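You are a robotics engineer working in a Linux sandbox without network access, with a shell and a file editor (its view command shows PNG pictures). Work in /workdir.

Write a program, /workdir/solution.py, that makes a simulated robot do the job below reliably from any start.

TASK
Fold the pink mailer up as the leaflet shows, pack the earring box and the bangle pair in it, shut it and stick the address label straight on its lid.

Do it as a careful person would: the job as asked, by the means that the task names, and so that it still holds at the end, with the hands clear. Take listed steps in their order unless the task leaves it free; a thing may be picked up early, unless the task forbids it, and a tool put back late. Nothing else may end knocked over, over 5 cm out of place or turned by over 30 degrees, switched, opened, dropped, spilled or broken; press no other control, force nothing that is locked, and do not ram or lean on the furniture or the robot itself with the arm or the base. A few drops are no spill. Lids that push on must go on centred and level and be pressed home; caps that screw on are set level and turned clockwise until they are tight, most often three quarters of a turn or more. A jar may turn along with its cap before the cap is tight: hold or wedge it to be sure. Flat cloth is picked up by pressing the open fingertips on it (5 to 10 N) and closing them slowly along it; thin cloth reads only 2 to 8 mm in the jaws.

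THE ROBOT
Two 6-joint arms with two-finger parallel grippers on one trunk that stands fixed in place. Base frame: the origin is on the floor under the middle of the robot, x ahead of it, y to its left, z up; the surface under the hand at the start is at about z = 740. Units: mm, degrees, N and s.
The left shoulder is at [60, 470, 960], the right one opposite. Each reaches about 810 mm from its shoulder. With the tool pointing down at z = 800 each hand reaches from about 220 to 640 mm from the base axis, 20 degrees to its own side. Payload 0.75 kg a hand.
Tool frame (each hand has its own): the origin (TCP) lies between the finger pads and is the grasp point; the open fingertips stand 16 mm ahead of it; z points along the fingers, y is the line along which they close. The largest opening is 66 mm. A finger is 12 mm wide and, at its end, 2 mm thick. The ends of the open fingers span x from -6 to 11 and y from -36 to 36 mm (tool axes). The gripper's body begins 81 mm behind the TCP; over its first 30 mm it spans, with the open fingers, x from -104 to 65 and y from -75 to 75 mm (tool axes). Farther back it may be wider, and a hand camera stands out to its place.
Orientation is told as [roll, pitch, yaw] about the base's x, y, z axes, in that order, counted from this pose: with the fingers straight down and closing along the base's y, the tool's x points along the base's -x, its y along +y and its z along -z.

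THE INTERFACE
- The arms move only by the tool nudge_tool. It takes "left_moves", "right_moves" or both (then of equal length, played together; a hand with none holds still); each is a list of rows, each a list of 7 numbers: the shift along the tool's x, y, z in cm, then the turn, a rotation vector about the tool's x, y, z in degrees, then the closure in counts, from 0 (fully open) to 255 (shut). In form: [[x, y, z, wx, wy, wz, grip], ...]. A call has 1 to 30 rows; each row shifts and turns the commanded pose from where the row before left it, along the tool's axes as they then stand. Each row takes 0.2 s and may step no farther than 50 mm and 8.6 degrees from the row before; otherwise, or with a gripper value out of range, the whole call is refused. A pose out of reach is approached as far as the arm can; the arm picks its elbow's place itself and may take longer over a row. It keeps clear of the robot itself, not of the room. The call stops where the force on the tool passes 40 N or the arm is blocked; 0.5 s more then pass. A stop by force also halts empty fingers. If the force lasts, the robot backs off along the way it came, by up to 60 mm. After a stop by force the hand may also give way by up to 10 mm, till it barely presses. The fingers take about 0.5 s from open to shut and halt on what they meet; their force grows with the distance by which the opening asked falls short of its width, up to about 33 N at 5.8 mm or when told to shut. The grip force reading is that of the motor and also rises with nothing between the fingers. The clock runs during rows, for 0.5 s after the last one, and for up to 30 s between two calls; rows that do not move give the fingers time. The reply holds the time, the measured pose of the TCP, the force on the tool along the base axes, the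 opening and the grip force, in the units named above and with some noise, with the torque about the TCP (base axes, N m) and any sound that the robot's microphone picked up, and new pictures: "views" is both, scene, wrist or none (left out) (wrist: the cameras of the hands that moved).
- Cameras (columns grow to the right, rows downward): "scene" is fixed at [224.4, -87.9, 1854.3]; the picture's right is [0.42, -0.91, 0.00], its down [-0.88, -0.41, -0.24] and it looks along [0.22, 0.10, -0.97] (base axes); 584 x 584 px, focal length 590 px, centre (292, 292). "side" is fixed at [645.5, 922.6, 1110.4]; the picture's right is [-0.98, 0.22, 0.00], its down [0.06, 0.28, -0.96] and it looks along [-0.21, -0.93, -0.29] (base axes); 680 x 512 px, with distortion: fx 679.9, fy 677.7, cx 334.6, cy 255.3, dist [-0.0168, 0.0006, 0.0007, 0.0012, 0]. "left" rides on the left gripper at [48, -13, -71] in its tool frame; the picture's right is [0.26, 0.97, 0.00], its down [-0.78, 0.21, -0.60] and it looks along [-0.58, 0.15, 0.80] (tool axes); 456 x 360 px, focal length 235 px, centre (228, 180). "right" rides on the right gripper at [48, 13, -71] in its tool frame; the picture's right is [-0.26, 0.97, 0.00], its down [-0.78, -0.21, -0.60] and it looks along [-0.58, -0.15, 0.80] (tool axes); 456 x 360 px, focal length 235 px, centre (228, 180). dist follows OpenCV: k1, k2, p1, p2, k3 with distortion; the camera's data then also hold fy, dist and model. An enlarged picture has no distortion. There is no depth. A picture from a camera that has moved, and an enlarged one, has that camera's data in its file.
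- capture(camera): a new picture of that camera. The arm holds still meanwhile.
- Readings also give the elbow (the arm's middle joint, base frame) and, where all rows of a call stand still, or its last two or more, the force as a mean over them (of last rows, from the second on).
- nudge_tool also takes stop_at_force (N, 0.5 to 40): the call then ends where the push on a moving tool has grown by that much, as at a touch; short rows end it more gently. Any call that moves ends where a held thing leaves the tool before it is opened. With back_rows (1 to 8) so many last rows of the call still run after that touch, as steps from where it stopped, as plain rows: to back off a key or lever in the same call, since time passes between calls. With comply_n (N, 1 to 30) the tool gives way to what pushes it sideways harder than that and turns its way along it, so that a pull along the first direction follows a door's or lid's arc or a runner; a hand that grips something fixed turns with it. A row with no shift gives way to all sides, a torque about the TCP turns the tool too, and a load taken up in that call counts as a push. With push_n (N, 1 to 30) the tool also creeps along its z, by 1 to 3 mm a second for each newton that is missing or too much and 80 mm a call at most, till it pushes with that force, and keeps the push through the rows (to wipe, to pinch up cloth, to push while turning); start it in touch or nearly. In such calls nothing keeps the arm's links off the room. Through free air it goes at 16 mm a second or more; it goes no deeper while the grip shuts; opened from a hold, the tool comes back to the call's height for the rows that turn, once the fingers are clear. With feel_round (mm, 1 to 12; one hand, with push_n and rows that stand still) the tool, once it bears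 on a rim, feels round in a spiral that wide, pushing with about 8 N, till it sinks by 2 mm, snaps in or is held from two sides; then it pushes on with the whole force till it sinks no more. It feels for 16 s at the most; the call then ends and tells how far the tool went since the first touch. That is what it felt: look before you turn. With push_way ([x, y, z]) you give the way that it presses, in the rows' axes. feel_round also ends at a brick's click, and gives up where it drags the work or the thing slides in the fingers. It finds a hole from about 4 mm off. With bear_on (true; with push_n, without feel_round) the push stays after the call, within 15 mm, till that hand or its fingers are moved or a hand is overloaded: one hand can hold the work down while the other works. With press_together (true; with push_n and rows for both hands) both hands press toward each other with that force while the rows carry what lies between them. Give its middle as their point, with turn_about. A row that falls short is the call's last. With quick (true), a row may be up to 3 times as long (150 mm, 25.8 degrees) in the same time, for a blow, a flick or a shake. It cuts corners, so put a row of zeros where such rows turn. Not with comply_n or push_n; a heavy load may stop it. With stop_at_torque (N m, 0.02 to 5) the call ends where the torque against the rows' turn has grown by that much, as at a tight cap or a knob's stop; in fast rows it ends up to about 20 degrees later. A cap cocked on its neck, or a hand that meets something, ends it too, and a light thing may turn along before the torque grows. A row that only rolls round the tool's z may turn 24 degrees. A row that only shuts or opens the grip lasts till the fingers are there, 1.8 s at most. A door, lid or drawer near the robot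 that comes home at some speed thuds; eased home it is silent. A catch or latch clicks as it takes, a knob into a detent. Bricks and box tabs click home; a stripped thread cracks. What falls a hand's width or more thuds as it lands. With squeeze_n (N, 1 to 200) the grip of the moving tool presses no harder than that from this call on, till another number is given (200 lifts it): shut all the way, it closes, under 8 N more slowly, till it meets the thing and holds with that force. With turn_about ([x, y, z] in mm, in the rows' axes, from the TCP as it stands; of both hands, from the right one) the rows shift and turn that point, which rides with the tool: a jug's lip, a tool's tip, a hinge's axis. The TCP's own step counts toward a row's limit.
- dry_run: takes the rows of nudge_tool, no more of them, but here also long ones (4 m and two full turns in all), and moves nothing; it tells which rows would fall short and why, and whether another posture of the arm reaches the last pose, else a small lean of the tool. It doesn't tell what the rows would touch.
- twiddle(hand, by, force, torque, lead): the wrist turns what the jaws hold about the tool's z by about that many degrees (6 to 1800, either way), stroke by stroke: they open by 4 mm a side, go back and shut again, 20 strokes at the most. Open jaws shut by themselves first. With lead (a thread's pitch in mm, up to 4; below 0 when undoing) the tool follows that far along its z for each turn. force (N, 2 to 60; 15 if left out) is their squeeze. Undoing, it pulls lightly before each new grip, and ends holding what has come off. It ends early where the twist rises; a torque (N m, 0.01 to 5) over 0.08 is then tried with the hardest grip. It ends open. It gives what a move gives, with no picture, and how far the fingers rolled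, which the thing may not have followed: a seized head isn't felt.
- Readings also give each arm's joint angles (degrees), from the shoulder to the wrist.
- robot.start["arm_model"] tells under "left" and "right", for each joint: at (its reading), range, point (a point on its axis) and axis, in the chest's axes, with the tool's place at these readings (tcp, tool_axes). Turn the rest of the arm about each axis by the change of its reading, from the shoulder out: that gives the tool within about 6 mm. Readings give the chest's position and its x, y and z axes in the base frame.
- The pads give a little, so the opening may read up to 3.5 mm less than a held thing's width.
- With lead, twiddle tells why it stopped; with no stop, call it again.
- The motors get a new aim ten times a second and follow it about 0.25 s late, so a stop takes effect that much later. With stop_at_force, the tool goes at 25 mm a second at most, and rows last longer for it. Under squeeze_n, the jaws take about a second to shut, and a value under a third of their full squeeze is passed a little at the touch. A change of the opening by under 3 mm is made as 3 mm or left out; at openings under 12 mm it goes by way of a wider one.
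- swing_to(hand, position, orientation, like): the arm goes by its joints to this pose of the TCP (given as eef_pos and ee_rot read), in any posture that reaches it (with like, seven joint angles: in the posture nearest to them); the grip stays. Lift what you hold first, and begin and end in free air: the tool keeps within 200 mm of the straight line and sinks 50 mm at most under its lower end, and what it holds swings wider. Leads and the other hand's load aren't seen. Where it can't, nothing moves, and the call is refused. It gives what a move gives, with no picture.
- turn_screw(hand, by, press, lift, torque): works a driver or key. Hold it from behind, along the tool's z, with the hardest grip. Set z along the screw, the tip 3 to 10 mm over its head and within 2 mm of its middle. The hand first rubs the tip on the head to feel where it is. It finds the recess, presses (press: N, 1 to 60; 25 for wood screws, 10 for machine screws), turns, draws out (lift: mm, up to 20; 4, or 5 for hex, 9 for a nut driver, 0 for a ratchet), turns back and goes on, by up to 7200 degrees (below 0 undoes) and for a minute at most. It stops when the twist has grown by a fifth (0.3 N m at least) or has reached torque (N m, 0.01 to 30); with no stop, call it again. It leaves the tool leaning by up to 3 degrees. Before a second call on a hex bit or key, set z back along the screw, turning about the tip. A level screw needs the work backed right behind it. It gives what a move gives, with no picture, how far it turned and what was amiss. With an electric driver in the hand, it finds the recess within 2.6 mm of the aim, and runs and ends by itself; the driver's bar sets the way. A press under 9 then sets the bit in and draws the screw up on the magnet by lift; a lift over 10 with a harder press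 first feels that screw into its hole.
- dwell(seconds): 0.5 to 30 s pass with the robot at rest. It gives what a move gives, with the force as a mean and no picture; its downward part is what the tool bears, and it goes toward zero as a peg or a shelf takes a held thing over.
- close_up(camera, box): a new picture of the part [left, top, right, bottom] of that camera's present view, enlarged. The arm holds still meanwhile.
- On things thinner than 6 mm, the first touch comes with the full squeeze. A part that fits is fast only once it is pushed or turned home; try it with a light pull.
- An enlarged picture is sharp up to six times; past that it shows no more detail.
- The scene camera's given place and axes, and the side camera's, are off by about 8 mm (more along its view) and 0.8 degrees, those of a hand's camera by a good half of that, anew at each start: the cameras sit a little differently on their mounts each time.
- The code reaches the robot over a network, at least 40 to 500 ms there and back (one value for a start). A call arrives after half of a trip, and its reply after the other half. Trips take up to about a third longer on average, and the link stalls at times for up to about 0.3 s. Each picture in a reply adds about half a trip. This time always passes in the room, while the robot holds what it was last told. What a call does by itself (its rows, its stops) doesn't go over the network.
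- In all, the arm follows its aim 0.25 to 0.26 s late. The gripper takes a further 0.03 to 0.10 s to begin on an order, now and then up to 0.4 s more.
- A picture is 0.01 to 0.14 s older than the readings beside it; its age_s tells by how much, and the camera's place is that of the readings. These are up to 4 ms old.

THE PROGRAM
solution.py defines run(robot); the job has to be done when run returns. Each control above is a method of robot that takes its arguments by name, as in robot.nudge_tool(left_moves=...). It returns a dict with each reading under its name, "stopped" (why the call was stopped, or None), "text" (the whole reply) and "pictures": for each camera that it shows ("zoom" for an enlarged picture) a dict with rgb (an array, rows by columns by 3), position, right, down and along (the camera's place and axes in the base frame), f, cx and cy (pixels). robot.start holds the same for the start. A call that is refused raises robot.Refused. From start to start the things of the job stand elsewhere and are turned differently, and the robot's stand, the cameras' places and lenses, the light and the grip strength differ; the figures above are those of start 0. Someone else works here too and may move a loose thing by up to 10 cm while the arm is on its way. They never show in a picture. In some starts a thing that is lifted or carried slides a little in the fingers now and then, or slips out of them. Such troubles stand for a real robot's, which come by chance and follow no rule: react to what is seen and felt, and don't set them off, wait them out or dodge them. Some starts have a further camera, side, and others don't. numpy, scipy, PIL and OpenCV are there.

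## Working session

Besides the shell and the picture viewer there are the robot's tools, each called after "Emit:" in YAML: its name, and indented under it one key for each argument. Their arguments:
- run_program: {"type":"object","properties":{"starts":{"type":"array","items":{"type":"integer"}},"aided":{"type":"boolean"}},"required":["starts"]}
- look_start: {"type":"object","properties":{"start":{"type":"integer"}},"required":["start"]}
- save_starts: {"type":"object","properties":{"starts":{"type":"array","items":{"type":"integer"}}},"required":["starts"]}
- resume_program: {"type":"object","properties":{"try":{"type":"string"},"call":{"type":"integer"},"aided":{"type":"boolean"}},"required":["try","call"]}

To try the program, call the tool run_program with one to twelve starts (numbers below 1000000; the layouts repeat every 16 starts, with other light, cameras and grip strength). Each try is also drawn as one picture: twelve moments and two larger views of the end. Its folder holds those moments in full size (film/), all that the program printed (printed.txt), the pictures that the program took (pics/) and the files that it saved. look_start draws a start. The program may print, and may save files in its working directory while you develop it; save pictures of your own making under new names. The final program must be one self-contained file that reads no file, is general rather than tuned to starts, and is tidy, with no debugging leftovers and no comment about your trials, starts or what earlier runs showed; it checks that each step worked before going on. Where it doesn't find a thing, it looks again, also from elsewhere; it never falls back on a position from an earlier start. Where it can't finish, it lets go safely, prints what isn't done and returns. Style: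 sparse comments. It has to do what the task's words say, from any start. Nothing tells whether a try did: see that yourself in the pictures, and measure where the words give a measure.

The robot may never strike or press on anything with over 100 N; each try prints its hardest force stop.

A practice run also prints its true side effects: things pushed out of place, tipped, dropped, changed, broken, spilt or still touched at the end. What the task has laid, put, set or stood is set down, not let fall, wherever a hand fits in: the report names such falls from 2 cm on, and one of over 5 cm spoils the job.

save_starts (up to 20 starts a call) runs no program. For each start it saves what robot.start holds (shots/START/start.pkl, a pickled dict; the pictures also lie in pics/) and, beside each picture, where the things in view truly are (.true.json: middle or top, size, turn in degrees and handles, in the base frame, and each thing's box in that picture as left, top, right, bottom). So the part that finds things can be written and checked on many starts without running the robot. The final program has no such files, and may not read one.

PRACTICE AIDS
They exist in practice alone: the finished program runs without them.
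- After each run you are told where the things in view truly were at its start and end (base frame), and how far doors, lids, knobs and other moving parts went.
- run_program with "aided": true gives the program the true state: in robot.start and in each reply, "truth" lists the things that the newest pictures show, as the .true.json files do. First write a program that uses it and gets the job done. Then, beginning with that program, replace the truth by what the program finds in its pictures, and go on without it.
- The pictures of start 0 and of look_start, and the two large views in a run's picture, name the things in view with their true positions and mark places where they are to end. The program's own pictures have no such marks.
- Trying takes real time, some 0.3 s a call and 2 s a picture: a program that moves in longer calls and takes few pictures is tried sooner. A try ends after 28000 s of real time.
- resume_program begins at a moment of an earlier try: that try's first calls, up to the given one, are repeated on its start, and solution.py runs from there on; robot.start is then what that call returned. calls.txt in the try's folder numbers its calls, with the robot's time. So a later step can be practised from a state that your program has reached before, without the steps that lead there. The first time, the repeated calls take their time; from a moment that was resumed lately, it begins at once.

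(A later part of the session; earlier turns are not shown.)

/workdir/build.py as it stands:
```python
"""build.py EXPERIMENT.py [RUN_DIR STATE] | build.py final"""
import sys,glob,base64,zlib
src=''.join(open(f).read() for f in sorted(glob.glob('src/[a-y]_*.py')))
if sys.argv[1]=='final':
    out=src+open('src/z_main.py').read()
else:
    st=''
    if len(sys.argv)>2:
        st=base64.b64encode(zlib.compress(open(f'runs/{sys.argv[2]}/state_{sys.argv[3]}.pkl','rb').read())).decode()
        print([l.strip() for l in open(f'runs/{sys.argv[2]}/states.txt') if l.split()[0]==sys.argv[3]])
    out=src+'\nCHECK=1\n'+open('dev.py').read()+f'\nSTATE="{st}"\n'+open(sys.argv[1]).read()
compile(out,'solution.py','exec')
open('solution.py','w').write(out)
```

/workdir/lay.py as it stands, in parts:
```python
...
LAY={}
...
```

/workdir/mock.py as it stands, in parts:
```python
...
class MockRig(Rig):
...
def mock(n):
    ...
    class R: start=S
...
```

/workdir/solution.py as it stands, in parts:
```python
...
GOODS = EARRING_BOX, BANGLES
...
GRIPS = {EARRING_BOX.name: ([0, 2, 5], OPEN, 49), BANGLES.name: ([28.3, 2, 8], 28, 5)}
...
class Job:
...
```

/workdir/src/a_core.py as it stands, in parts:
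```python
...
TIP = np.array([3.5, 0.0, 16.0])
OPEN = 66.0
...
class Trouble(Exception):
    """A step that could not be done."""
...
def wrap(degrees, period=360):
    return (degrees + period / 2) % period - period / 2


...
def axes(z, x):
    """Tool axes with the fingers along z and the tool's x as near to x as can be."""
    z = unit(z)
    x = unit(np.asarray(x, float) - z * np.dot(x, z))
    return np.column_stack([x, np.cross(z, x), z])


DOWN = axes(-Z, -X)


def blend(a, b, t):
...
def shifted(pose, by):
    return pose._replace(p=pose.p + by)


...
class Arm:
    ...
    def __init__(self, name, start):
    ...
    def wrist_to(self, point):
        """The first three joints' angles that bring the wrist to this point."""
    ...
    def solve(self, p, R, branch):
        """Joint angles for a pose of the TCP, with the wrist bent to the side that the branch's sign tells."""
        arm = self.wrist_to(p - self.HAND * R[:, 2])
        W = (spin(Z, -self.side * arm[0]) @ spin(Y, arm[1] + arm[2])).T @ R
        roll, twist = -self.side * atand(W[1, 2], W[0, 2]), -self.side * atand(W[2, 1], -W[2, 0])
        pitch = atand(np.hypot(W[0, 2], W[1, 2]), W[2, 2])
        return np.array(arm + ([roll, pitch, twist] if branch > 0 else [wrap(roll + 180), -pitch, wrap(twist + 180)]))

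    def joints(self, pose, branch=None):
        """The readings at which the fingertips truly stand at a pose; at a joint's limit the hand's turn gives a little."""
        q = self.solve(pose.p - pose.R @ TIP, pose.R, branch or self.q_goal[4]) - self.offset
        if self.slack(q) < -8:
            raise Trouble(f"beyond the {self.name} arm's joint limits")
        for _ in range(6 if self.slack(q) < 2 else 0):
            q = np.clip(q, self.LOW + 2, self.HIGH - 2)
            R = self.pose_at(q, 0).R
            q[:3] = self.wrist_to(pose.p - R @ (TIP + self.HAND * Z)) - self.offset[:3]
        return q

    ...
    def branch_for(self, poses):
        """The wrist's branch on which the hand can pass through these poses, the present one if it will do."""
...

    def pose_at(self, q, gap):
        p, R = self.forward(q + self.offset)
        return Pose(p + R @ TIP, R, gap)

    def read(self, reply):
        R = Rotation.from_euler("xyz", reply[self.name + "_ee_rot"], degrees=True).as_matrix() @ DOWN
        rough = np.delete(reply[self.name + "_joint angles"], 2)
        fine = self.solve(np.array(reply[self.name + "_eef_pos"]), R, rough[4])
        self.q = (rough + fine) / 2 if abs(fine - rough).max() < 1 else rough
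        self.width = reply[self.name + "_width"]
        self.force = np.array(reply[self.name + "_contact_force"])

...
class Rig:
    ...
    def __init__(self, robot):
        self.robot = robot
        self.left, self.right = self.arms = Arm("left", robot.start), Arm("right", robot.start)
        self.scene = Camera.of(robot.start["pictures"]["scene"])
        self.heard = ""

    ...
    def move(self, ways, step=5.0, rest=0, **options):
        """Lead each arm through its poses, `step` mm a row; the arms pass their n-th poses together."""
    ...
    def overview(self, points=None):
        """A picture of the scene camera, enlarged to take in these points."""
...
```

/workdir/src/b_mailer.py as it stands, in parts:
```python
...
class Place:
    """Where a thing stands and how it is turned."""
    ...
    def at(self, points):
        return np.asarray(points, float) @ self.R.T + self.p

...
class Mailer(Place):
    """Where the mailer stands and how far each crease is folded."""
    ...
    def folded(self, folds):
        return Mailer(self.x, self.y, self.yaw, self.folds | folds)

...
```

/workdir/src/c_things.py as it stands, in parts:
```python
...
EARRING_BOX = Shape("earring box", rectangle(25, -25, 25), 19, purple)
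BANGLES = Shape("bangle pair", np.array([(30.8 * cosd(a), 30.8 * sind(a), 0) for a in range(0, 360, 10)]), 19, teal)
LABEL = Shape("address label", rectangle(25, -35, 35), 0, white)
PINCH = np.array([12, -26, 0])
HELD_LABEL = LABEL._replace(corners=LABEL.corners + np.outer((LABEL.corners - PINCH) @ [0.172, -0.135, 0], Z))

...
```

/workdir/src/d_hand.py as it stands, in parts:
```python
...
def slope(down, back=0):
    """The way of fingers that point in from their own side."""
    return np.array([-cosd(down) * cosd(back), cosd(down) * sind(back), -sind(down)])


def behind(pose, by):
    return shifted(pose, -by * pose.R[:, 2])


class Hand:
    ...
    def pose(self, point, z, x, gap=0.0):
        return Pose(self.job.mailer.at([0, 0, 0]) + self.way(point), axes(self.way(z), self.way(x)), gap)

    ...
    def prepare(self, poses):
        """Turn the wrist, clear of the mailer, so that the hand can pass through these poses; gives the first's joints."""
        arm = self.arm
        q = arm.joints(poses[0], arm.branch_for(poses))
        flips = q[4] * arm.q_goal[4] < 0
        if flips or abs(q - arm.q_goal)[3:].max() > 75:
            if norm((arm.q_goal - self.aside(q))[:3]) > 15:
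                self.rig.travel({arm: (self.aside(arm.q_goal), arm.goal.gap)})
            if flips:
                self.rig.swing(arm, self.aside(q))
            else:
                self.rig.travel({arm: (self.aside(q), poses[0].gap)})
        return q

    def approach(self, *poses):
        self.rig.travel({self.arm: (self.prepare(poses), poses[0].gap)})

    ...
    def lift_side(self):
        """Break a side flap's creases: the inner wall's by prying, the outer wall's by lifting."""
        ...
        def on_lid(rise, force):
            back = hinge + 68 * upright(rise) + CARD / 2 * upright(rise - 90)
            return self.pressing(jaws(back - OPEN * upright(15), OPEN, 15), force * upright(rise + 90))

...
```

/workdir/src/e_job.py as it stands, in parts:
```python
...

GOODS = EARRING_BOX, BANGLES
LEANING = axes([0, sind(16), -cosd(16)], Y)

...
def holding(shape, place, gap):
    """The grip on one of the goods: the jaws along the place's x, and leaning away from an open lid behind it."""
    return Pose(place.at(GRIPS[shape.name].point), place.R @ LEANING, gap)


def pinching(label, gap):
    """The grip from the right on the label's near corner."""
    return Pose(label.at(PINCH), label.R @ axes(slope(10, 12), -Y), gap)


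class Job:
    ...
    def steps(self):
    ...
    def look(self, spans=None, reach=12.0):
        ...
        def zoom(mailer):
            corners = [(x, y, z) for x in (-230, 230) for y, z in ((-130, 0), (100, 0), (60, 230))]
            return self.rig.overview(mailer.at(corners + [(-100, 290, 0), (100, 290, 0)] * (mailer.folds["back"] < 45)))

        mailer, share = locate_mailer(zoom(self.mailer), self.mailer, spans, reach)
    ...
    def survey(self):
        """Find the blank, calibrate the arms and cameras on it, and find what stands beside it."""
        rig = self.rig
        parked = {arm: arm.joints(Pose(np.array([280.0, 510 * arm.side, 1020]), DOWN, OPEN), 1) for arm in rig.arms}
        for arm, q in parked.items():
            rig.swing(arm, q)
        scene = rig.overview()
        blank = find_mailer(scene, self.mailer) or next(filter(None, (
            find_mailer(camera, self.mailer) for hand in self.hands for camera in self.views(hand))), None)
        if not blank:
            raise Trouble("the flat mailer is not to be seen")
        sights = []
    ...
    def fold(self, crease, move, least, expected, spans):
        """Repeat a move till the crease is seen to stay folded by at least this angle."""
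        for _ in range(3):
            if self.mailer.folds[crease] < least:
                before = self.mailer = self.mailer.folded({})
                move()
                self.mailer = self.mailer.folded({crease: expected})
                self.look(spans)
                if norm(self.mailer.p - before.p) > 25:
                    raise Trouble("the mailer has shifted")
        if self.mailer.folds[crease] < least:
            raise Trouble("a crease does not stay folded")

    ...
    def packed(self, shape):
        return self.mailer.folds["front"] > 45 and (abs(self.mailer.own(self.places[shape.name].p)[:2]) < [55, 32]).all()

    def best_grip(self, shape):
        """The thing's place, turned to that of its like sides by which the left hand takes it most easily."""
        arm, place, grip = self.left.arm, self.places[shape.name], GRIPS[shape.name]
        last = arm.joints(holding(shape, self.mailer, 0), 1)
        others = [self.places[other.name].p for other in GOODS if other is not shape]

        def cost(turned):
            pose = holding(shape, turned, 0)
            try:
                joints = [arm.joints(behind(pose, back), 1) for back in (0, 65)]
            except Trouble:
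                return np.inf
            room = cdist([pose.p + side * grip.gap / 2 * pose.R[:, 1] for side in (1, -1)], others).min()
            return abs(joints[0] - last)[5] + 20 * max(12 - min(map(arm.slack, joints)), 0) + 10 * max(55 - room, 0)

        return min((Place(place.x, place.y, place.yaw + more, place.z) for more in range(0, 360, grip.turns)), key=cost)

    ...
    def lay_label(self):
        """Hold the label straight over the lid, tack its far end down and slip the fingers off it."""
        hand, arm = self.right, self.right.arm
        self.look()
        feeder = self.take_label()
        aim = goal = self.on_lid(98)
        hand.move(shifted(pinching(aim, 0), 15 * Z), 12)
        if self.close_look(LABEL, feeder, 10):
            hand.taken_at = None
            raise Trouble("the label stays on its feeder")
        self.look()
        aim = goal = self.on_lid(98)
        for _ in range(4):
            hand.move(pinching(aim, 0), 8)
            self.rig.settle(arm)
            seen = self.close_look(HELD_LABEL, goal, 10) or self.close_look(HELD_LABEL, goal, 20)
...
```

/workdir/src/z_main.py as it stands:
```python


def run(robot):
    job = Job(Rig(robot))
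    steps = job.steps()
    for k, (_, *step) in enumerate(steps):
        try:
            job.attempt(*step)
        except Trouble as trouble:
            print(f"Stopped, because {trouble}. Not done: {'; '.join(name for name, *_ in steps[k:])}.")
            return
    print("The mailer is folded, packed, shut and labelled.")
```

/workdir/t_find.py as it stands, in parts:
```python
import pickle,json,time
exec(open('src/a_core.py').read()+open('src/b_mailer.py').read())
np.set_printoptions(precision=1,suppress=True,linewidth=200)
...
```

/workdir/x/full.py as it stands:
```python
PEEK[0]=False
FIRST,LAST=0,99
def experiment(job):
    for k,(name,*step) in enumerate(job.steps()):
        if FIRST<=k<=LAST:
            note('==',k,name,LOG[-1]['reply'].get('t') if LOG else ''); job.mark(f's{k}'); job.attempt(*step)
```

```bash
cd /workdir && cat > t14.py <<'EOF'
from mock import *
import mock as M, off
G=Job.__init__.__globals__
G['note']=G['truth_note']=lambda *a,**k: None
_rec=MockRig.rec
WHERE={}
def rec(self,k,v):
    if v<self.worst.get((self.phase,k),1e9):
        WHERE[self.phase,k]=[f'{f.name}:{f.line[:70]}' for f in traceback.extract_stack() if f.name not in('rec','check','play','<module>','move','travel')][-2:]
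    _rec(self,k,v)
MockRig.rec=rec
for n in (map(int,sys.argv[1:]) if sys.argv[1:] else range(16)):
    job=mock(n); rig=job.rig; L,R=job.hands; ys=[]; T=LAY[n]
    for sh in (*GOODS,LABEL): t=T[sh.name]; job.places[sh.name]=Place(*t['centre'][:2],t['yaw'],t['foot_top_z'][0])
    rig.look=lambda arm: None; rig.overview=lambda *a: None
    G['find_shape']=lambda cam,sh,*a: job.places[sh.name]
    def look_in(sh,job=job):
        x=-29 if sh is BANGLES else 36 if job.packed(sh) else 17
        job.places[sh.name]=Place(*job.mailer.at([x,6,0])[:2],-90)
    job.look_in=look_in; cl=[0]
    def close_look(sh,p,r): cl[0]+=1; return None if cl[0]==2 else p
    job.close_look=close_look
    _take=job.take
    def take(sh):
        rig.skip|={'box' if sh is EARRING_BOX else 'bangle'}; rig.w=GRIPS[sh.name].width; s=set(rig.skip); rig.skip|={'board'}; r=_take(sh); return r
    job.take=take
    try:
        for k,(name,f,*a) in list(enumerate(job.steps()))[1:]:
            rig.phase=f's{k}'
            if k==7: rig.skip-={'board'}; rig.w=1.9
            if k==9: rig.skip|={'label'}
            f(*a); ys.append(job.mailer.y)
    except Trouble as e: print('TROUBLE',rig.phase,e,[f.line[:90] for f in traceback.extract_tb(sys.exc_info()[2])[1:4]])
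    l=T['address label']
    print(n,np.round(ys)[[i for i in (0,1,2,3,6) if i<len(ys)]],f't={rig.t:.0f} sw={rig.swings}',l['centre'],l['yaw'])
    for (ph,k),v in rig.worst.items():
        if v<5: print('   ',ph,k,round(v),WHERE[ph,k])
EOF
time python3 t14.py 0 1 5 6 12 15
```

```text
0 [-20. -20. -20.  70. 102.] t=812 sw=10 [378.0, -346.0, 815.0] -68.0
    s9 right feeder -19 ['lay_label:']
1 [-20.  -8.  -8.  84. 124.] t=811 sw=12 [396.0, -325.0, 815.0] -67.0
    s6 plate left -12 ["take:rig.skip|={'box' if sh is EARRING_BOX else 'bangle'}; rig.w=GRIPS[sh.n", 'take:']
    s9 right feeder -15 ['lay_label:']
5 [ 17.  17.  17.  80. 133.] t=826 sw=13 [336.0, -276.0, 815.0] -105.0
    s9 plate right -8 ['lay_label:', 'take_label:']
6 [-42. -47. -47.  37.  69.] t=809 sw=10 [345.0, -370.0, 815.0] -74.0
    s5 plate left -4 ["take:rig.skip|={'box' if sh is EARRING_BOX else 'bangle'}; rig.w=GRIPS[sh.n", 'take:']
    s9 right feeder -20 ['lay_label:']
12 [-42. -42. -42.  20.  20.] t=791 sw=10 [332.0, -434.0, 815.0] -100.0
    s9 plate right -2 ['lay_label:', 'take_label:']
TROUBLE s4 the right wrist would have to flip ['', '', '']
15 [ -82. -135.  -80.] t=420 sw=10 [429.0, -462.0, 815.0] -115.0
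real	0m40.302s
user	0m39.471s
sys	0m0.216s
```

```bash
cd /workdir && cat off.py | head -30; sed -i "s/f'{f.name}:{f.line\[:70\]}'/f'{f.name}:{SRC[f.lineno-1].strip()[:90] if f.filename.startswith(chr(60)) else 0}'/; s/\[f.line\[:90\] for f in traceback.extract_tb(sys.exc_info()\[2\])\[1:4\]\]/[SRC[f.lineno-1].strip()[:90] for f in traceback.extract_tb(sys.exc_info()[2])[1:4]]/" t14.py && sed -i "3i SRC=''.join(open(f).read() for f in sorted(glob.glob('src/[a-y]_*.py'))).split(chr(10))" t14.py && python3 t14.py 0 5 15
```

```text
import glob,json
exec(''.join(open(f).read() for f in sorted(glob.glob('/workdir/src/[a-y]_*.py')))+open('/workdir/dev.py').read())
from PIL import Image
def state(run,name='end'):
    ROBOT[0]=object()
    return _U(open(f'/workdir/runs/{run}/state_{name}.pkl','rb')).load()[1]
def log(run): return pickle.load(open(f'/workdir/runs/{run}/log.pkl','rb'))
def shots(run):
    """(log entry, camera name, Camera with rgb) for the pictures that the program took"""
    L=log(run); files=sorted(f for f in glob.glob(f'/workdir/runs/{run}/pics/*.png') if '/000_' not in f)
    out=[(e,c,Camera(*v)) for e in L if 'cams' in e for c,v in e['cams'].items()]
    files=files[len(files)-len(out):]
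    return [(e,c,cam._replace(rgb=np.array(Image.open(f).convert('RGB')))) for (e,c,cam),f in zip(out,files)]
def save(name,rgb): Image.fromarray(np.uint8(np.clip(np.nan_to_num(rgb),0,255))).save(name)
KEY={'front wall':'front','back wall':'back','lid':'lid','tuck flap':'tuck'}
for _n,_s in (('left',-1),('right',1)):
    for _a,_b in [('outer wall','outer'),('wall top','top'),('inner wall','inner'),('front ear','front ear'),('back ear','back ear'),('lid wing','wing')]: KEY[f'{_n} {_a}']=(_b,_s)
def true_folds(e): return {KEY[t['name'][12:]]:t['now'] for t in e['reply'].get('truth') or [] if t['name'][12:] in KEY and 'now' in t}
def true_thing(e,name): return next((t for t in e['reply'].get('truth') or [] if t['name']==name),None)
def nm(k): return {'front':'F','back':'B'}.get(k,k) if isinstance(k,str) else ('R' if k[1]>0 else 'L')+''.join(w[0] for w in k[0].split())
def draw(cam,m,fit=(),k=1):
    im=cv2.resize(cam.rgb,None,fx=k,fy=k); sh=m.showing(cam.p); px=cam.project(m.edges(cam.p)[0])*k
    for i in np.flatnonzero(sh): cv2.circle(im,tuple(np.int32((px[i]-.5)*8)),10,(0,255,0) if i in fit else (0,0,255),-1,cv2.LINE_AA,3)
    return im
def tile(ims,cols,size=None,name='a.png'):
    if size: ims=[cv2.resize(i,None,fx=size/max(i.shape),fy=size/max(i.shape),interpolation=cv2.INTER_AREA) for i in ims]
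    h=max(i.shape[0] for i in ims); w=max(i.shape[1] for i in ims); W=np.zeros((h*((len(ims)-1)//cols+1),w*cols,3),np.uint8)
    for n,i in enumerate(ims): W[h*(n//cols):h*(n//cols)+i.shape[0],w*(n%cols):w*(n%cols)+i.shape[1]]=i
    save(name,W)
0 [-20. -20. -20.  70. 102.] t=812 sw=10 [378.0, -346.0, 815.0] -68.0
    s9 right feeder -19 ['lay_label:hand.move(shifted(pinching(aim, 0), 15 * Z), 12)']
5 [ 17.  17.  17.  80. 133.] t=826 sw=13 [336.0, -276.0, 815.0] -105.0
    s9 plate right -8 ['lay_label:feeder = self.take_label()', 'take_label:hand.move(behind(pinching(place, 26), 20))']
TROUBLE s4 the right wrist would have to flip ['if not hand.lift_side():', 'self.move([self.off(behind_flap(24), [14, 0, 45]), self.off(behind_flap(24), [10, 0, 2])],', 'self.rig.move({self.arm: way}, step=step, **options)']
15 [ -82. -135.  -80.] t=420 sw=10 [429.0, -462.0, 815.0] -115.0
```

```bash
cd /workdir && cat > t15.py <<'EOF'
from mock import *
G=Job.__init__.__globals__
G['note']=G['truth_note']=lambda *a,**k: None
for y in (-60,-45,-33,-20,0,20,60,100):
  for x in (350,360,370):
    job=mock(15); job.mailer=Mailer(x,y,-90); R=job.right; rig=job.rig
    qs=[]
    _p=rig.play
    def play(tr,**k): qs.extend(q for q,_ in tr[R.arm]); _p(tr,**k)
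    R.approach(R.pose([150,0,100],slope(40),Y))
    rig.play=play
    try: R.lift_side(); r='ok'
    except Trouble as e: r=str(e)
    qs=np.array(qs)
    print(x,y,r,qs[-40:].min(0)[3:],qs[-40:].max(0)[3:],qs[-1])
EOF
python3 t15.py; python3 -c "
from lay import *
print({k:(v['centre'],v['yaw']) for k,v in LAY[15].items() if 'centre' in v})"
```

```text
350 -60 ok [-170.4  -51.1   -8.1] [-137.1  -25.7   38.9] [  39.     4.9  116.9 -168.   -51.1   32.1]
360 -60 ok [-170.3  -51.8   -7.3] [-138.5  -26.7   37.8] [  38.     6.2  115.2 -168.   -51.8   31.1]
370 -60 ok [-170.2  -52.4   -6.7] [-139.8  -27.8   36.9] [  37.     7.5  113.4 -167.9  -52.4   30.2]
350 -45 ok [-170.7  -51.3   -4.6] [-138.1  -25.5   40.8] [  40.9    6.5  114.8 -168.4  -51.3   34.2]
360 -45 ok [-170.7  -52.    -4. ] [-139.5  -26.6   39.8] [  39.9    7.8  113.  -168.3  -52.    33.2]
370 -45 ok [-170.6  -52.7   -3.5] [-140.7  -27.6   38.8] [  38.9    9.1  111.3 -168.3  -52.7   32.3]
350 -33 ok [-171.   -51.6   -1.9] [-139.1  -25.5   42.3] [  42.4    7.8  113.  -168.7  -51.6   35.9]
360 -33 ok [-171.   -52.2   -1.4] [-140.3  -26.5   41.2] [  41.3    9.1  111.3 -168.6  -52.2   34.9]
370 -33 ok [-170.9  -52.9   -0.9] [-141.6  -27.6   40.3] [  40.3   10.3  109.5 -168.5  -52.9   34. ]
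350 -20 ok [-171.3  -51.9    1.2] [-140.2  -25.5   43.8] [  43.9    9.3  110.9 -169.   -51.9   37.7]
360 -20 ok [-171.3  -52.6    1.6] [-141.4  -26.6   42.8] [  42.8   10.5  109.2 -168.9  -52.6   36.7]
370 -20 ok [-171.2  -53.3    2. ] [-142.6  -27.7   41.8] [  41.8   11.7  107.5 -168.9  -53.3   35.7]
350 0 ok [   8.2   25.7 -173. ] [  37.8   52.6 -134. ] [  46.    11.6  107.6   10.5   52.6 -139.7]
360 0 ok [   8.3   26.8 -173. ] [  36.7   53.3 -135. ] [  45.    12.8  105.9   10.6   53.3 -140.8]
370 0 ok [   8.3   27.9 -173. ] [  35.7   54.  -135.9] [  44.    14.   104.1   10.7   54.  -141.7]
350 20 ok [   7.7   26.1 -169.4] [  35.6   53.4 -131.9] [  48.1   14.   104.    10.    53.4 -137.3]
360 20 ok [   7.8   27.1 -169.3] [  34.7   54.1 -132.9] [  47.    15.2  102.3   10.1   54.1 -138.3]
370 20 ok [   7.9   28.2 -169.3] [  33.9   54.8 -133.8] [  46.    16.3  100.6   10.2   54.8 -139.3]
350 60 ok [   6.9   27.4 -160.2] [  31.    55.5 -128. ] [  51.6   19.2   96.2    9.    55.5 -132.9]
360 60 ok [   7.    28.5 -160.5] [  30.5   56.3 -129. ] [  50.6   20.2   94.5    9.1   56.3 -133.9]
370 60 ok [   7.1   29.6 -160.7] [  29.9   57.1 -129.9] [  49.6   21.3   92.7    9.2   57.1 -134.8]
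350 100 ok [   6.1   29.5 -151.8] [  26.5   59.8 -124.6] [  54.8   24.7   87.2    8.1   58.5 -128.9]
360 100 ok [   6.2   30.6 -152.3] [  26.2   60.7 -125.5] [  53.7   25.8   85.4    8.2   59.3 -129.9]
370 100 ok [   6.3   31.7 -152.8] [  25.9   61.7 -126.4] [  52.8   26.9   83.6    8.3   60.2 -130.8]Traceback (most recent call last):
  File "<string>", line 3, in <module>
    print({k:(v['centre'],v['yaw']) for k,v in LAY[15].items() if 'centre' in v})
                          ~^^^^^^^
KeyError: 'yaw'
```

```bash
cd /workdir && python3 - <<'EOF'
import re
p='src/a_core.py'; s=open(p).read()
old=s[s.index('    def joints(self, pose, branch=None):'):s.index('    def pose_at(self, q, gap):')]
new='''    def joints(self, pose, like=None):
        """The readings, like the given or present ones, at which the fingertips truly stand at a pose.

        At a joint's limit the hand's turn gives a little.
        """
        like = self.q_goal if like is None else like
        q = self.solve(pose.p - pose.R @ TIP, pose.R, like[4]) - self.offset
        if self.slack(like + wrap(q - like)) > -10:
            q = like + wrap(q - like)
        if self.slack(q) < -10:
            raise Trouble(f"beyond the {self.name} arm's joint limits")
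        for _ in range(6 if self.slack(q) < 2 else 0):
            q = np.clip(q, self.LOW + 2, self.HIGH - 2)
            R = self.pose_at(q, 0).R
            q[:3] = self.wrist_to(pose.p - R @ (TIP + self.HAND * Z)) - self.offset[:3]
        return q

    def slack(self, q):
        return np.minimum(q - self.LOW, self.HIGH - q).min()

    def entry(self, poses):
        """The joints at the first pose from which the hand can pass through them all; on the present branch if it will do."""
        def track(branch):
            q = np.unwrap([self.solve(pose.p - pose.R @ TIP, pose.R, branch) - self.offset for pose in poses], period=360, axis=0)
            return q - 360 * np.round(q.mean(0) / 360)

        present, other = track(self.q_goal[4]), track(-self.q_goal[4])
        return self.joints(poses[0], (present if self.slack(present) > min(25, self.slack(other)) else other)[0])

'''
s=s.replace(old,new)
s=s.replace('''DOWN = axes(-Z, -X)
''','''DOWN = axes(-Z, -X)
UNTWISTED = np.array([0, 0, 90, 0, 45, 0])
''')
open(p,'w').write(s)
p='src/d_hand.py'; s=open(p).read()
s=s.replace("q = arm.joints(poses[0], arm.branch_for(poses))","q = arm.entry(poses)")
open(p,'w').write(s)
p='src/e_job.py'; s=open(p).read()
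s=s.replace("DOWN, OPEN), 1) for arm","DOWN, OPEN), UNTWISTED) for arm")
s=s.replace("arm.joints(holding(shape, self.mailer, 0), 1)","arm.joints(holding(shape, self.mailer, 0), UNTWISTED)")
s=s.replace("arm.joints(behind(pose, back), 1)","arm.joints(behind(pose, back), UNTWISTED)")
s=s.replace("axes(slope(10, 12), -Y)","axes(slope(14, 11), -Y)")
s=s.replace('''        aim = goal = self.on_lid(98)
        hand.move(shifted(pinching(aim, 0), 15 * Z), 12)
''','''        hand.move([shifted(arm.goal, 45 * Z), pinching(self.on_lid(150), 0)], 12)
''')
s=s.replace("before = self.mailer = self.mailer.folded({})","before = self.mailer")
s=s.replace('''            return abs(joints[0] - last)[5] + 20 * max(12 - min(map(arm.slack, joints)), 0) + 10 * max(55 - room, 0)
''','''            plate = (pose.p - 116 * pose.R[:, 0] - 97 * pose.R[:, 2])[0] - PLATE
            return (abs(joints[0] - last)[5] + 20 * max(12 - min(map(arm.slack, joints)), 0)
                    + 10 * max(55 - room, 0) + 10 * max(30 - plate, 0))
''')
s=s.replace("GOODS = EARRING_BOX, BANGLES\n","PLATE = 178.0\nGOODS = EARRING_BOX, BANGLES\n")
open(p,'w').write(s)
p='src/c_things.py'; s=open(p).read()
s=s.replace("[0.172, -0.135, 0]","[0.24, -0.145, 0]")
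open(p,'w').write(s)
EOF
grep -n "joints(.*, 1)\|branch_for" src/*.py mock.py dev.py; (python3 t14.py 0 1 2 3 4 5 6 7 > m1.txt &  python3 t14.py 8 9 10 11 12 13 14 15 > m2.txt; wait); cat m1.txt m2.txt
```

```text
0 [-20. -20. -20.  70. 102.] t=813 sw=10 [378.0, -346.0, 815.0] -68.0
    s9 right feeder 5 ['lay_label:feeder = self.take_label()', 'take_label:hand.move(pinching(place, 0), 3, rest=3)']
1 [-20.  -8.  -8.  84. 124.] t=811 sw=12 [396.0, -325.0, 815.0] -67.0
    s9 right feeder 5 ['lay_label:feeder = self.take_label()', 'take_label:hand.move(pinching(place, 0), 3, rest=3)']
2 [-20. -18. -18.  73. 105.] t=815 sw=10 [389.0, -361.0, 815.0] -53.0
    s9 right feeder 5 ['lay_label:feeder = self.take_label()', 'take_label:hand.move(pinching(place, 0), 3, rest=3)']
3 [-20. -20. -20.  47.  80.] t=811 sw=10 [447.0, -332.0, 815.0] -85.0
    s9 right feeder 5 ['lay_label:feeder = self.take_label()', 'take_label:hand.move(pinching(place, 0), 3, rest=3)']
4 [-69. -66. -66.  29.  61.] t=814 sw=10 [310.0, -379.0, 815.0] -73.0
    s9 right feeder 5 ['lay_label:feeder = self.take_label()', 'take_label:hand.move(pinching(place, 26))']
5 [ 17.  17.  17.  80. 133.] t=828 sw=13 [336.0, -276.0, 815.0] -105.0
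    s9 plate right 3 ['lay_label:feeder = self.take_label()', 'take_label:hand.move(shifted(pinching(place, 0), place.R @ [0, -30, 30]), 3)']
    s9 right feeder 5 ['lay_label:feeder = self.take_label()', 'take_label:hand.move(pinching(place, 0), 3, rest=3)']
6 [-42. -47. -47.  37.  69.] t=807 sw=10 [345.0, -370.0, 815.0] -74.0
    s9 right feeder 5 ['lay_label:feeder = self.take_label()', 'take_label:hand.move(pinching(place, 0), 3, rest=3)']
7 [-59. -57. -57.  39.  71.] t=811 sw=10 [379.0, -374.0, 815.0] -70.0
    s9 right feeder 5 ['lay_label:feeder = self.take_label()', 'take_label:hand.move(pinching(place, 26))']
8 [-20. -20. -20.  64.  96.] t=810 sw=10 [365.0, -367.0, 815.0] -56.0
    s9 right feeder 5 ['lay_label:feeder = self.take_label()', 'take_label:hand.move(pinching(place, 0), 3, rest=3)']
9 [-20. -20. -20.  62.  94.] t=818 sw=11 [372.0, -315.0, 815.0] -104.0
    s9 right feeder 5 ['lay_label:feeder = self.take_label()', 'take_label:hand.move(pinching(place, 0), 3, rest=3)']
10 [-20. -20. -20.  20.  48.] t=812 sw=10 [402.0, -362.0, 815.0] -100.0
    s9 right feeder 5 ['lay_label:feeder = self.take_label()', 'take_label:hand.move(pinching(place, 0), 3, rest=3)']
11 [ 10.  26.  26.  80. 149.] t=822 sw=12 [362.0, -293.0, 815.0] -72.0
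    s9 right feeder 5 ['lay_label:feeder = self.take_label()', 'take_label:hand.move(pinching(place, 0), 3, rest=3)']
12 [-42. -42. -42.  20.  20.] t=792 sw=10 [332.0, -434.0, 815.0] -100.0
    s9 right feeder 5 ['lay_label:feeder = self.take_label()', 'take_label:hand.move(pinching(place, 0), 3, rest=3)']
13 [-20. -20. -20.  63.  95.] t=818 sw=10 [345.0, -315.0, 815.0] -96.0
    s9 right feeder 5 ['lay_label:feeder = self.take_label()', 'take_label:hand.move(pinching(place, 0), 3, rest=3)']
14 [-20.  39.  39.  80. 155.] t=831 sw=13 [398.0, -256.0, 815.0] -89.0
    s9 right feeder 5 ['lay_label:feeder = self.take_label()', 'take_label:hand.move(pinching(place, 0), 3, rest=3)']
15 [ -82. -135.  -80.   -3.   -3.] t=818 sw=12 [429.0, -462.0, 815.0] -115.0
    s9 right feeder 5 ['lay_label:feeder = self.take_label()', 'take_label:hand.move(pinching(place, 26))']
```

```bash
cd /workdir && python3 build.py x/full.py
```

```text
(no output)
```

Emit:
run_program:
  starts: [0,3]
  aided: true

```text
start 0: the program ran to its end; ended at 106 s after 59 calls; force stops 0; side effects: none; picture: runs/046_start0/film.png
truly, at the start (base frame, mm): pink mailer middle [354.0, 76.0, 741.0], turned -108.0 degrees; earring box middle [540.0, 393.0, 760.0], turned 6.0 degrees; pink mailer inside top [357.0, 74.0, 743.0], turned -108.0 degrees; bangle pair middle [540.0, 288.0, 761.0], turned 0.0 degrees; address label middle [378.0, -346.0, 815.0], turned -68.0 degrees; pink mailer right wall top middle [307.0, -67.0, 741.0], turned to -0.0 degrees (shut 90.0, open 0.0); pink mailer right inner wall middle [296.0, -99.0, 741.0], turned to -0.0 degrees (shut 90.0, open 0.0); pink mailer right outer wall middle [318.0, -34.0, 741.0], turned to -0.0 degrees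 (shut 90.0, open 0.0); pink mailer right front ear middle [244.0, 4.0, 741.0], turned to -0.0 degrees (shut 90.0, open 0.0); pink mailer right back ear middle [399.0, -47.0, 741.0], turned to 0.0 degrees (shut 90.0, open 0.0); pink mailer front wall middle [275.0, 101.0, 741.0], turned to 0.0 degrees (shut 90.0, open 0.0); pink mailer back wall middle [433.0, 50.0, 741.0], turned to -0.0 degrees (shut 90.0, open 0.0); pink mailer right lid wing middle [480.0, -66.0, 741.0], turned to 0.0 degrees (shut 90.0, open 0.0); pink mailer lid middle [510.0, 24.0, 741.0], turned to -0.0 degrees (shut 90.0, open 0.0); pink mailer left inner wall middle [411.0, 250.0, 741.0], turned to -0.0 degrees (shut 90.0, open 0.0); pink mailer left wall top middle [400.0, 218.0, 741.0], turned to -0.0 degrees (shut 90.0, open 0.0)
truly, at the end (base frame, mm): pink mailer middle [323.0, 5.0, 742.0], turned -100.0 degrees; earring box middle [540.0, 393.0, 760.0], turned 6.0 degrees; pink mailer inside top [327.0, 4.0, 743.0], turned -100.0 degrees; bangle pair middle [540.0, 288.0, 761.0], turned 0.0 degrees; address label middle [378.0, -346.0, 815.0], turned -68.0 degrees; label feeder middle [422.0, -328.0, 777.0], turned -68.0 degrees; order board middle [540.0, 338.0, 745.0], turned 0.0 degrees; pink mailer left inner wall middle [355.0, 186.0, 742.0], turned to 0.0 degrees (shut 90.0, open 0.0); pink mailer left wall top middle [349.0, 152.0, 742.0], turned to 0.0 degrees (shut 90.0, open 0.0); pink mailer left outer wall middle [343.0, 118.0, 742.0], turned to 0.0 degrees (shut 90.0, open 0.0); pink mailer right inner wall middle [292.0, -177.0, 742.0], turned to 0.1 degrees (shut 90.0, open 0.0); pink mailer left back ear middle [421.0, 92.0, 742.0], turned to 0.1 degrees (shut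 90.0, open 0.0); pink mailer left front ear middle [260.0, 120.0, 742.0], turned to 0.0 degrees (shut 90.0, open 0.0); pink mailer left lid wing middle [501.0, 70.0, 742.0], turned to 0.0 degrees (shut 90.0, open 0.0); pink mailer right wall top middle [298.0, -143.0, 742.0], turned to 0.1 degrees (shut 90.0, open 0.0); pink mailer right back ear middle [386.0, -110.0, 742.0], turned to 0.1 degrees (shut 90.0, open 0.0)
truly, parts that move: pink mailer right wall top turns from 90 (shut) to 0 (open) degrees: -0 at the start, -0 to 0.1 on the way, 0.1 at the end; pink mailer right inner wall turns from 90 (shut) to 0 (open) degrees: -0 at the start, -0 to 0.1 on the way, 0.1 at the end; pink mailer right outer wall turns from 90 (shut) to 0 (open) degrees: -0 at the start, -0 to -0 on the way, -0 at the end; pink mailer right front ear turns from 90 (shut) to 0 (open) degrees: -0 at the start, -0 to -0 on the way, 0 at the end; pink mailer right back ear turns from 90 (shut) to 0 (open) degrees: 0 at the start, 0 to 0.1 on the way, 0.1 at the end; pink mailer front wall turns from 90 (shut) to 0 (open) degrees: 0 at the start, 0 to 0.1 on the way, 0.1 at the end; pink mailer back wall turns from 90 (shut) to 0 (open) degrees: -0 at the start, -0 to -0 on the way, 0 at the end; pink mailer right lid wing turns from 90 (shut) to 0 (open) degrees: 0 at the start, 0 to 0 on the way, 0 at the end
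^^^^^
  File "solution.py", line 1359, in drag
    self.look(reach=30)
    ~~~~~~~~~^^^^^^^^^^
  File "solution.py", line 1273, in look
    mailer, share = locate_mailer(zoom(self.mailer), self.mailer, spans, reach)
                                  ~~~~^^^^^^^^^^^^^
  File "solution.py", line 1271, in zoom
    return self.rig.overview(mailer.at(corners + [(-100, 290, 0), (100, 290, 0)] * (mailer.folds["back"] < 45)))
                                                 ~~~~~~~~~~~~~~~~~~~~~~~~~~~~~~~~^~~~~~~~~~~~~~~~~~~~~~~~~~~~~
TypeError: can't multiply sequence by non-int of type 'numpy.bool'

start 3: the program ran to its end; ended at 86 s after 55 calls; force stops 0; side effects: none; picture: runs/046_start3/film.png
truly, at the start (base frame, mm): pink mailer middle [362.0, 34.0, 741.0], turned -92.0 degrees; earring box middle [585.0, 383.0, 760.0], turned -49.0 degrees; pink mailer inside top [366.0, 33.0, 743.0], turned -92.0 degrees; bangle pair middle [499.0, 322.0, 761.0], turned -55.0 degrees; address label middle [447.0, -332.0, 815.0], turned -85.0 degrees; pink mailer left inner wall middle [369.0, 217.0, 741.0], turned to -0.0 degrees (shut 90.0, open 0.0); pink mailer left wall top middle [368.0, 183.0, 741.0], turned to -0.0 degrees (shut 90.0, open 0.0); pink mailer left outer wall middle [366.0, 148.0, 741.0], turned to -0.0 degrees (shut 90.0, open 0.0); pink mailer left front ear middle [284.0, 139.0, 741.0], turned to -0.0 degrees (shut 90.0, open 0.0); pink mailer left back ear middle [447.0, 133.0, 741.0], turned to 0.0 degrees (shut 90.0, open 0.0); pink mailer left lid wing middle [530.0, 122.0, 741.0], turned to 0.0 degrees (shut 90.0, open 0.0); pink mailer front wall middle [279.0, 37.0, 741.0], turned to 0.0 degrees (shut 90.0,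 open 0.0); pink mailer right front ear middle [277.0, -66.0, 741.0], turned to -0.0 degrees (shut 90.0, open 0.0); pink mailer back wall middle [445.0, 30.0, 741.0], turned to -0.0 degrees (shut 90.0, open 0.0); order board middle [540.0, 351.0, 745.0], turned -55.0 degrees; pink mailer right outer wall middle [358.0, -81.0, 741.0], turned to -0.0 degrees (shut 90.0, open 0.0)
truly, at the end (base frame, mm): pink mailer middle [335.0, -13.0, 742.0], turned -93.0 degrees; earring box middle [585.0, 383.0, 760.0], turned -49.0 degrees; pink mailer inside top [339.0, -13.0, 743.0], turned -93.0 degrees; bangle pair middle [499.0, 322.0, 761.0], turned -55.0 degrees; address label middle [447.0, -332.0, 815.0], turned -85.0 degrees; label feeder middle [494.0, -328.0, 777.0], turned -85.0 degrees; order board middle [540.0, 351.0, 745.0], turned -55.0 degrees; pink mailer left inner wall middle [344.0, 171.0, 742.0], turned to 0.0 degrees (shut 90.0, open 0.0); pink mailer right inner wall middle [325.0, -196.0, 742.0], turned to 0.0 degrees (shut 90.0, open 0.0); pink mailer left wall top middle [342.0, 137.0, 742.0], turned to 0.0 degrees (shut 90.0, open 0.0); pink mailer left back ear middle [421.0, 86.0, 742.0], turned to 0.0 degrees (shut 90.0, open 0.0); pink mailer left outer wall middle [341.0, 102.0, 742.0], turned to 0.0 degrees (shut 90.0, open 0.0); pink mailer right wall top middle [327.0, -162.0, 742.0], turned to 0.0 degrees (shut 90.0, open 0.0); pink mailer left lid wing middle [504.0, 74.0, 742.0], turned to 0.0 degrees (shut 90.0, open 0.0); pink mailer right outer wall middle [329.0, -127.0, 742.0], turned to -0.0 degrees (shut 90.0, open 0.0); pink mailer left front ear middle [259.0, 94.0, 742.0], turned to 0.0 degrees (shut 90.0, open 0.0)
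truly, parts that move: pink mailer left inner wall turns from 90 (shut) to 0 (open) degrees: -0 at the start, -0 to -0 on the way, 0 at the end; pink mailer left wall top turns from 90 (shut) to 0 (open) degrees: -0 at the start, -0 to -0 on the way, 0 at the end; pink mailer left outer wall turns from 90 (shut) to 0 (open) degrees: -0 at the start, -0 to -0 on the way, 0 at the end; pink mailer left front ear turns from 90 (shut) to 0 (open) degrees: -0 at the start, -0 to -0 on the way, 0 at the end; pink mailer left back ear turns from 90 (shut) to 0 (open) degrees: 0 at the start, 0 to 0 on the way, 0 at the end; pink mailer left lid wing turns from 90 (shut) to 0 (open) degrees: 0 at the start, 0 to 0 on the way, 0 at the end; pink mailer front wall turns from 90 (shut) to 0 (open) degrees: 0 at the start, 0 to 0 on the way, 0 at the end; pink mailer right front ear turns from 90 (shut) to 0 (open) degrees: -0 at the start, -0 to -0 on the way, 0 at the end
^^^^^
  File "solution.py", line 1359, in drag
    self.look(reach=30)
    ~~~~~~~~~^^^^^^^^^^
  File "solution.py", line 1273, in look
    mailer, share = locate_mailer(zoom(self.mailer), self.mailer, spans, reach)
                                  ~~~~^^^^^^^^^^^^^
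  File "solution.py", line 1271, in zoom
    return self.rig.overview(mailer.at(corners + [(-100, 290, 0), (100, 290, 0)] * (mailer.folds["back"] < 45)))
                                                 ~~~~~~~~~~~~~~~~~~~~~~~~~~~~~~~~^~~~~~~~~~~~~~~~~~~~~~~~~~~~~
TypeError: can't multiply sequence by non-int of type 'numpy.bool'
```

```bash
cd /workdir && python3 - <<'EOF'
p='src/e_job.py'; s=open(p).read()
s=s.replace('''            corners = [(x, y, z) for x in (-230, 230) for y, z in ((-130, 0), (100, 0), (60, 230))]
            return self.rig.overview(mailer.at(corners + [(-100, 290, 0), (100, 290, 0)] * (mailer.folds["back"] < 45)))
''','''            lid = 290 if mailer.folds["back"] < 45 else 100
            return self.rig.overview(mailer.at([(side * x, y, z) for side in (1, -1) for x, y, z in
                                                ((230, -130, 0), (230, 100, 0), (230, 60, 230), (100, lid, 0))]))
''')
open(p,'w').write(s)
EOF
cut -c1-250 runs/046_start0/notes.txt | head -30; python3 build.py x/full.py
```

```text
0 == 0 find the things 
6 sight 228
9 sight 187
12 sight 208
15 sight 193
18 sight 195
21 sight 177
24 sight 166
28 sight 198
31 sight 229
34 sight 236
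37 sight 181
40 sight 172
48 survey [array([0.1, -0.4, 0.5, 0.9, -1.1, -1.1]), array([-0.7, -0.4, 0.1, 0.8, 1.9, 3.2])] [('earring box', array([542.7, 388.2, 751. ]), 5), ('bangle pair', array([542. , 284.3, 751. ]), 0), ('address label', array([374. , -351.8, 815. ]), -68)]
50 look 353 74 -108.8 s=0.40 T: | [-2.3 -0.2 1. ] 1 0
50 == 1 fold the back wall up None
51 look 352 73 -108.9 s=0.46 B=2 T: | [-3.4 0.5 1. ] 1 0
59 Traceback (most recent call last):
 File "solution.py", line 1786, in run
 experiment(job)
 ~~~~~~~~~~^^^^^
 File "solution.py", line 1857, in experiment
 note('==',k,name,LOG[-1]['reply'].get('t') if LOG else ''); job.mark(f's{k}'); job.attempt(*step)
                     ~~~~~~~~~~~^^^^^^^
 File "solution.py", line 1236, in attempt
 return step(*arguments)
 File "solution.py", line 1378, in raise_wall
 self.drag(x, self.lane(x, -20, 242, 234))
 ~~~~~~~~~^^^^^^^^^^^^^^^^^^^^^^^^^^^^^^^^
 File "solution.py", line 1359, in drag
```

Emit:
run_program:
  starts: [0,3]
  aided: true

```text
start 0: the program ran to its end; ended at 581 s after 240 calls; force stops 0; side effects: none; picture: runs/047_start0/film.png
truly, at the start (base frame, mm): pink mailer middle [354.0, 76.0, 741.0], turned -108.0 degrees; earring box middle [540.0, 393.0, 760.0], turned 6.0 degrees; pink mailer inside top [357.0, 74.0, 743.0], turned -108.0 degrees; bangle pair middle [540.0, 288.0, 761.0], turned 0.0 degrees; address label middle [378.0, -346.0, 815.0], turned -68.0 degrees; pink mailer right wall top middle [307.0, -67.0, 741.0], turned to -0.0 degrees (shut 90.0, open 0.0); pink mailer right inner wall middle [296.0, -99.0, 741.0], turned to -0.0 degrees (shut 90.0, open 0.0); pink mailer right outer wall middle [318.0, -34.0, 741.0], turned to -0.0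 degrees (shut 90.0, open 0.0); pink mailer right front ear middle [244.0, 4.0, 741.0], turned to -0.0 degrees (shut 90.0, open 0.0); pink mailer right back ear middle [399.0, -47.0, 741.0], turned to 0.0 degrees (shut 90.0, open 0.0); pink mailer front wall middle [275.0, 101.0, 741.0], turned to 0.0 degrees (shut 90.0, open 0.0); pink mailer back wall middle [433.0, 50.0, 741.0], turned to -0.0 degrees (shut 90.0, open 0.0); pink mailer right lid wing middle [480.0, -66.0, 741.0], turned to 0.0 degrees (shut 90.0, open 0.0); pink mailer lid middle [510.0, 24.0, 741.0], turned to -0.0 degrees (shut 90.0, open 0.0); pink mailer left inner wall middle [411.0, 250.0, 741.0], turned to -0.0 degrees (shut 90.0, open 0.0); pink mailer left wall top middle [400.0, 218.0, 741.0], turned to -0.0 degrees (shut 90.0, open 0.0)
truly, at the end (base frame, mm): pink mailer middle [359.0, -18.0, 741.0], turned -89.0 degrees; earring box middle [540.0, 393.0, 760.0], turned 6.0 degrees; pink mailer inside top [363.0, -18.0, 743.0], turned -89.0 degrees; bangle pair middle [540.0, 288.0, 761.0], turned 0.0 degrees; address label middle [378.0, -346.0, 815.0], turned -68.0 degrees; label feeder middle [422.0, -328.0, 777.0], turned -68.0 degrees; pink mailer right lid wing middle [420.0, -112.0, 854.0], turned to -1.2 degrees (shut 90.0, open 0.0); pink mailer right inner wall middle [362.0, -202.0, 742.0], turned to 0.1 degrees (shut 90.0, open 0.0); order board middle [540.0, 338.0, 745.0], turned 0.0 degrees; pink mailer right wall top middle [362.0, -168.0, 742.0], turned to -0.2 degrees (shut 90.0, open 0.0); pink mailer right back ear middle [418.0, -119.0, 771.0], turned to -9.8 degrees (shut 90.0, open 0.0); pink mailer right outer wall middle [361.0, -133.0, 742.0], turned to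 0.6 degrees (shut 90.0, open 0.0); pink mailer left wall top middle [357.0, 105.0, 794.0], turned to 35.4 degrees (shut 90.0, open 0.0); pink mailer right front ear middle [301.0, -120.0, 771.0], turned to -18.4 degrees (shut 90.0, open 0.0); pink mailer tuck flap middle [423.0, -17.0, 932.0], turned to -0.0 degrees (shut 90.0, open 0.0); pink mailer left lid wing middle [416.0, 78.0, 854.0], turned to 1.3 degrees (shut 90.0, open 0.0)
truly, parts that move: pink mailer right wall top turns from 90 (shut) to 0 (open) degrees: -0 at the start, -0.5 to 2.5 on the way, -0.2 at the end; pink mailer right inner wall turns from 90 (shut) to 0 (open) degrees: -0 at the start, -0 to 3.4 on the way, 0.1 at the end; pink mailer right outer wall turns from 90 (shut) to 0 (open) degrees: -0 at the start, -8.2 to 4.2 on the way, 0.6 at the end; pink mailer right front ear turns from 90 (shut) to 0 (open) degrees: -0 at the start, -37.2 to 2.6 on the way, -18.4 at the end; pink mailer right back ear turns from 90 (shut) to 0 (open) degrees: 0 at the start, -23 to 0.5 on the way, -9.8 at the end; pink mailer front wall turns from 90 (shut) to 0 (open) degrees: 0 at the start, 0 to 148.5 on the way, 88.8 at the end; pink mailer back wall turns from 90 (shut) to 0 (open) degrees: -0 at the start, -0.2 to 146.2 on the way, 85.6 at the end; pink mailer right lid wing turns from 90 (shut) to 0 (open) degrees: 0 at the start, -1.4 to 0 on the way, -1.2 at the end
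 line 1787, in run
    experiment(job)
    ~~~~~~~~~~^^^^^
  File "solution.py", line 1858, in experiment
    note('==',k,name,LOG[-1]['reply'].get('t') if LOG else ''); job.mark(f's{k}'); job.attempt(*step)
                                                                                   ~~~~~~~~~~~^^^^^^^
  File "solution.py", line 1236, in attempt
    return step(*arguments)
  File "solution.py", line 1405, in fold_side
    self.look()
    ~~~~~~~~~^^
  File "solution.py", line 1281, in look
    raise Trouble("the mailer is not to be seen")
<run_path>.Trouble: the mailer is not to be seen

start 3: the program ran to its end; ended at 834 s after 373 calls; force stops 0; side effects: none; picture: runs/047_start3/film.png
truly, at the start (base frame, mm): pink mailer middle [362.0, 34.0, 741.0], turned -92.0 degrees; earring box middle [585.0, 383.0, 760.0], turned -49.0 degrees; pink mailer inside top [366.0, 33.0, 743.0], turned -92.0 degrees; bangle pair middle [499.0, 322.0, 761.0], turned -55.0 degrees; address label middle [447.0, -332.0, 815.0], turned -85.0 degrees; pink mailer left inner wall middle [369.0, 217.0, 741.0], turned to -0.0 degrees (shut 90.0, open 0.0); pink mailer left wall top middle [368.0, 183.0, 741.0], turned to -0.0 degrees (shut 90.0, open 0.0); pink mailer left outer wall middle [366.0, 148.0, 741.0], turned to -0.0 degrees (shut 90.0, open 0.0); pink mailer left front ear middle [284.0, 139.0, 741.0], turned to -0.0 degrees (shut 90.0, open 0.0); pink mailer left back ear middle [447.0, 133.0, 741.0], turned to 0.0 degrees (shut 90.0, open 0.0); pink mailer left lid wing middle [530.0, 122.0, 741.0], turned to 0.0 degrees (shut 90.0, open 0.0); pink mailer front wall middle [279.0, 37.0, 741.0], turned to 0.0 degrees (shut 90.0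, open 0.0); pink mailer right front ear middle [277.0, -66.0, 741.0], turned to -0.0 degrees (shut 90.0, open 0.0); pink mailer back wall middle [445.0, 30.0, 741.0], turned to -0.0 degrees (shut 90.0, open 0.0); order board middle [540.0, 351.0, 745.0], turned -55.0 degrees; pink mailer right outer wall middle [358.0, -81.0, 741.0], turned to -0.0 degrees (shut 90.0, open 0.0)
truly, at the end (base frame, mm): pink mailer middle [290.0, -66.0, 742.0], turned -90.0 degrees; earring box middle [581.0, 378.0, 760.0], turned -49.0 degrees; pink mailer inside top [294.0, -66.0, 743.0], turned -90.0 degrees; bangle pair middle [501.0, 319.0, 761.0], turned -55.0 degrees; address label middle [447.0, -332.0, 815.0], turned -85.0 degrees; pink mailer right lid wing middle [293.0, -139.0, 829.0], turned to 87.8 degrees (shut 90.0, open 0.0); label feeder middle [494.0, -328.0, 777.0], turned -85.0 degrees; pink mailer right wall top middle [290.0, -147.0, 805.0], turned to 83.7 degrees (shut 90.0, open 0.0); pink mailer right outer wall middle [290.0, -150.0, 773.0], turned to 89.6 degrees (shut 90.0, open 0.0); pink mailer right back ear middle [319.0, -147.0, 772.0], turned to 89.5 degrees (shut 90.0, open 0.0); pink mailer right inner wall middle [290.0, -143.0, 775.0], turned to 95.6 degrees (shut 90.0, open 0.0); pink mailer right front ear middle [261.0, -147.0, 772.0], turned to 89.5 degrees (shut 90.0, open 0.0); pink mailer tuck flap middle [261.0, -67.0, 903.0], turned to 1.0 degrees (shut 90.0, open 0.0); pink mailer lid middle [310.0, -66.0, 843.0], turned to 39.4 degrees (shut 90.0, open 0.0); order board middle [542.0, 347.0, 745.0], turned -55.0 degrees; pink mailer back wall middle [341.0, -66.0, 773.0], turned to 89.8 degrees (shut 90.0, open 0.0)
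truly, parts that move: pink mailer left inner wall turns from 90 (shut) to 0 (open) degrees: -0 at the start, -0.1 to 109.9 on the way, 84.4 at the end; pink mailer left wall top turns from 90 (shut) to 0 (open) degrees: -0 at the start, -0.2 to 97.9 on the way, 94.9 at the end; pink mailer left outer wall turns from 90 (shut) to 0 (open) degrees: -0 at the start, -0.1 to 90.5 on the way, 89.6 at the end; pink mailer left front ear turns from 90 (shut) to 0 (open) degrees: -0 at the start, -43.4 to 162.9 on the way, 89.5 at the end; pink mailer left back ear turns from 90 (shut) to 0 (open) degrees: 0 at the start, -40.4 to 161.2 on the way, 89.4 at the end; pink mailer left lid wing turns from 90 (shut) to 0 (open) degrees: 0 at the start, -16.3 to 9.1 on the way, -4.1 at the end; pink mailer front wall turns from 90 (shut) to 0 (open) degrees: 0 at the start, -0.1 to 148.1 on the way, 89.6 at the end; pink mailer right front ear turns from 90 (shut) to 0 (open) degrees: -0 at the start, -35.8 to 164.2 on the way, 89.5 at the end
nt(job)
    ~~~~~~~~~~^^^^^
  File "solution.py", line 1858, in experiment
    note('==',k,name,LOG[-1]['reply'].get('t') if LOG else ''); job.mark(f's{k}'); job.attempt(*step)
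                                                                                   ~~~~~~~~~~~^^^^^^^
  File "solution.py", line 1236, in attempt
    return step(*arguments)
  File "solution.py", line 1517, in pack
    self.look({"lid": (-20, 40)})
    ~~~~~~~~~^^^^^^^^^^^^^^^^^^^^
  File "solution.py", line 1281, in look
    raise Trouble("the mailer is not to be seen")
<run_path>.Trouble: the mailer is not to be seen
```

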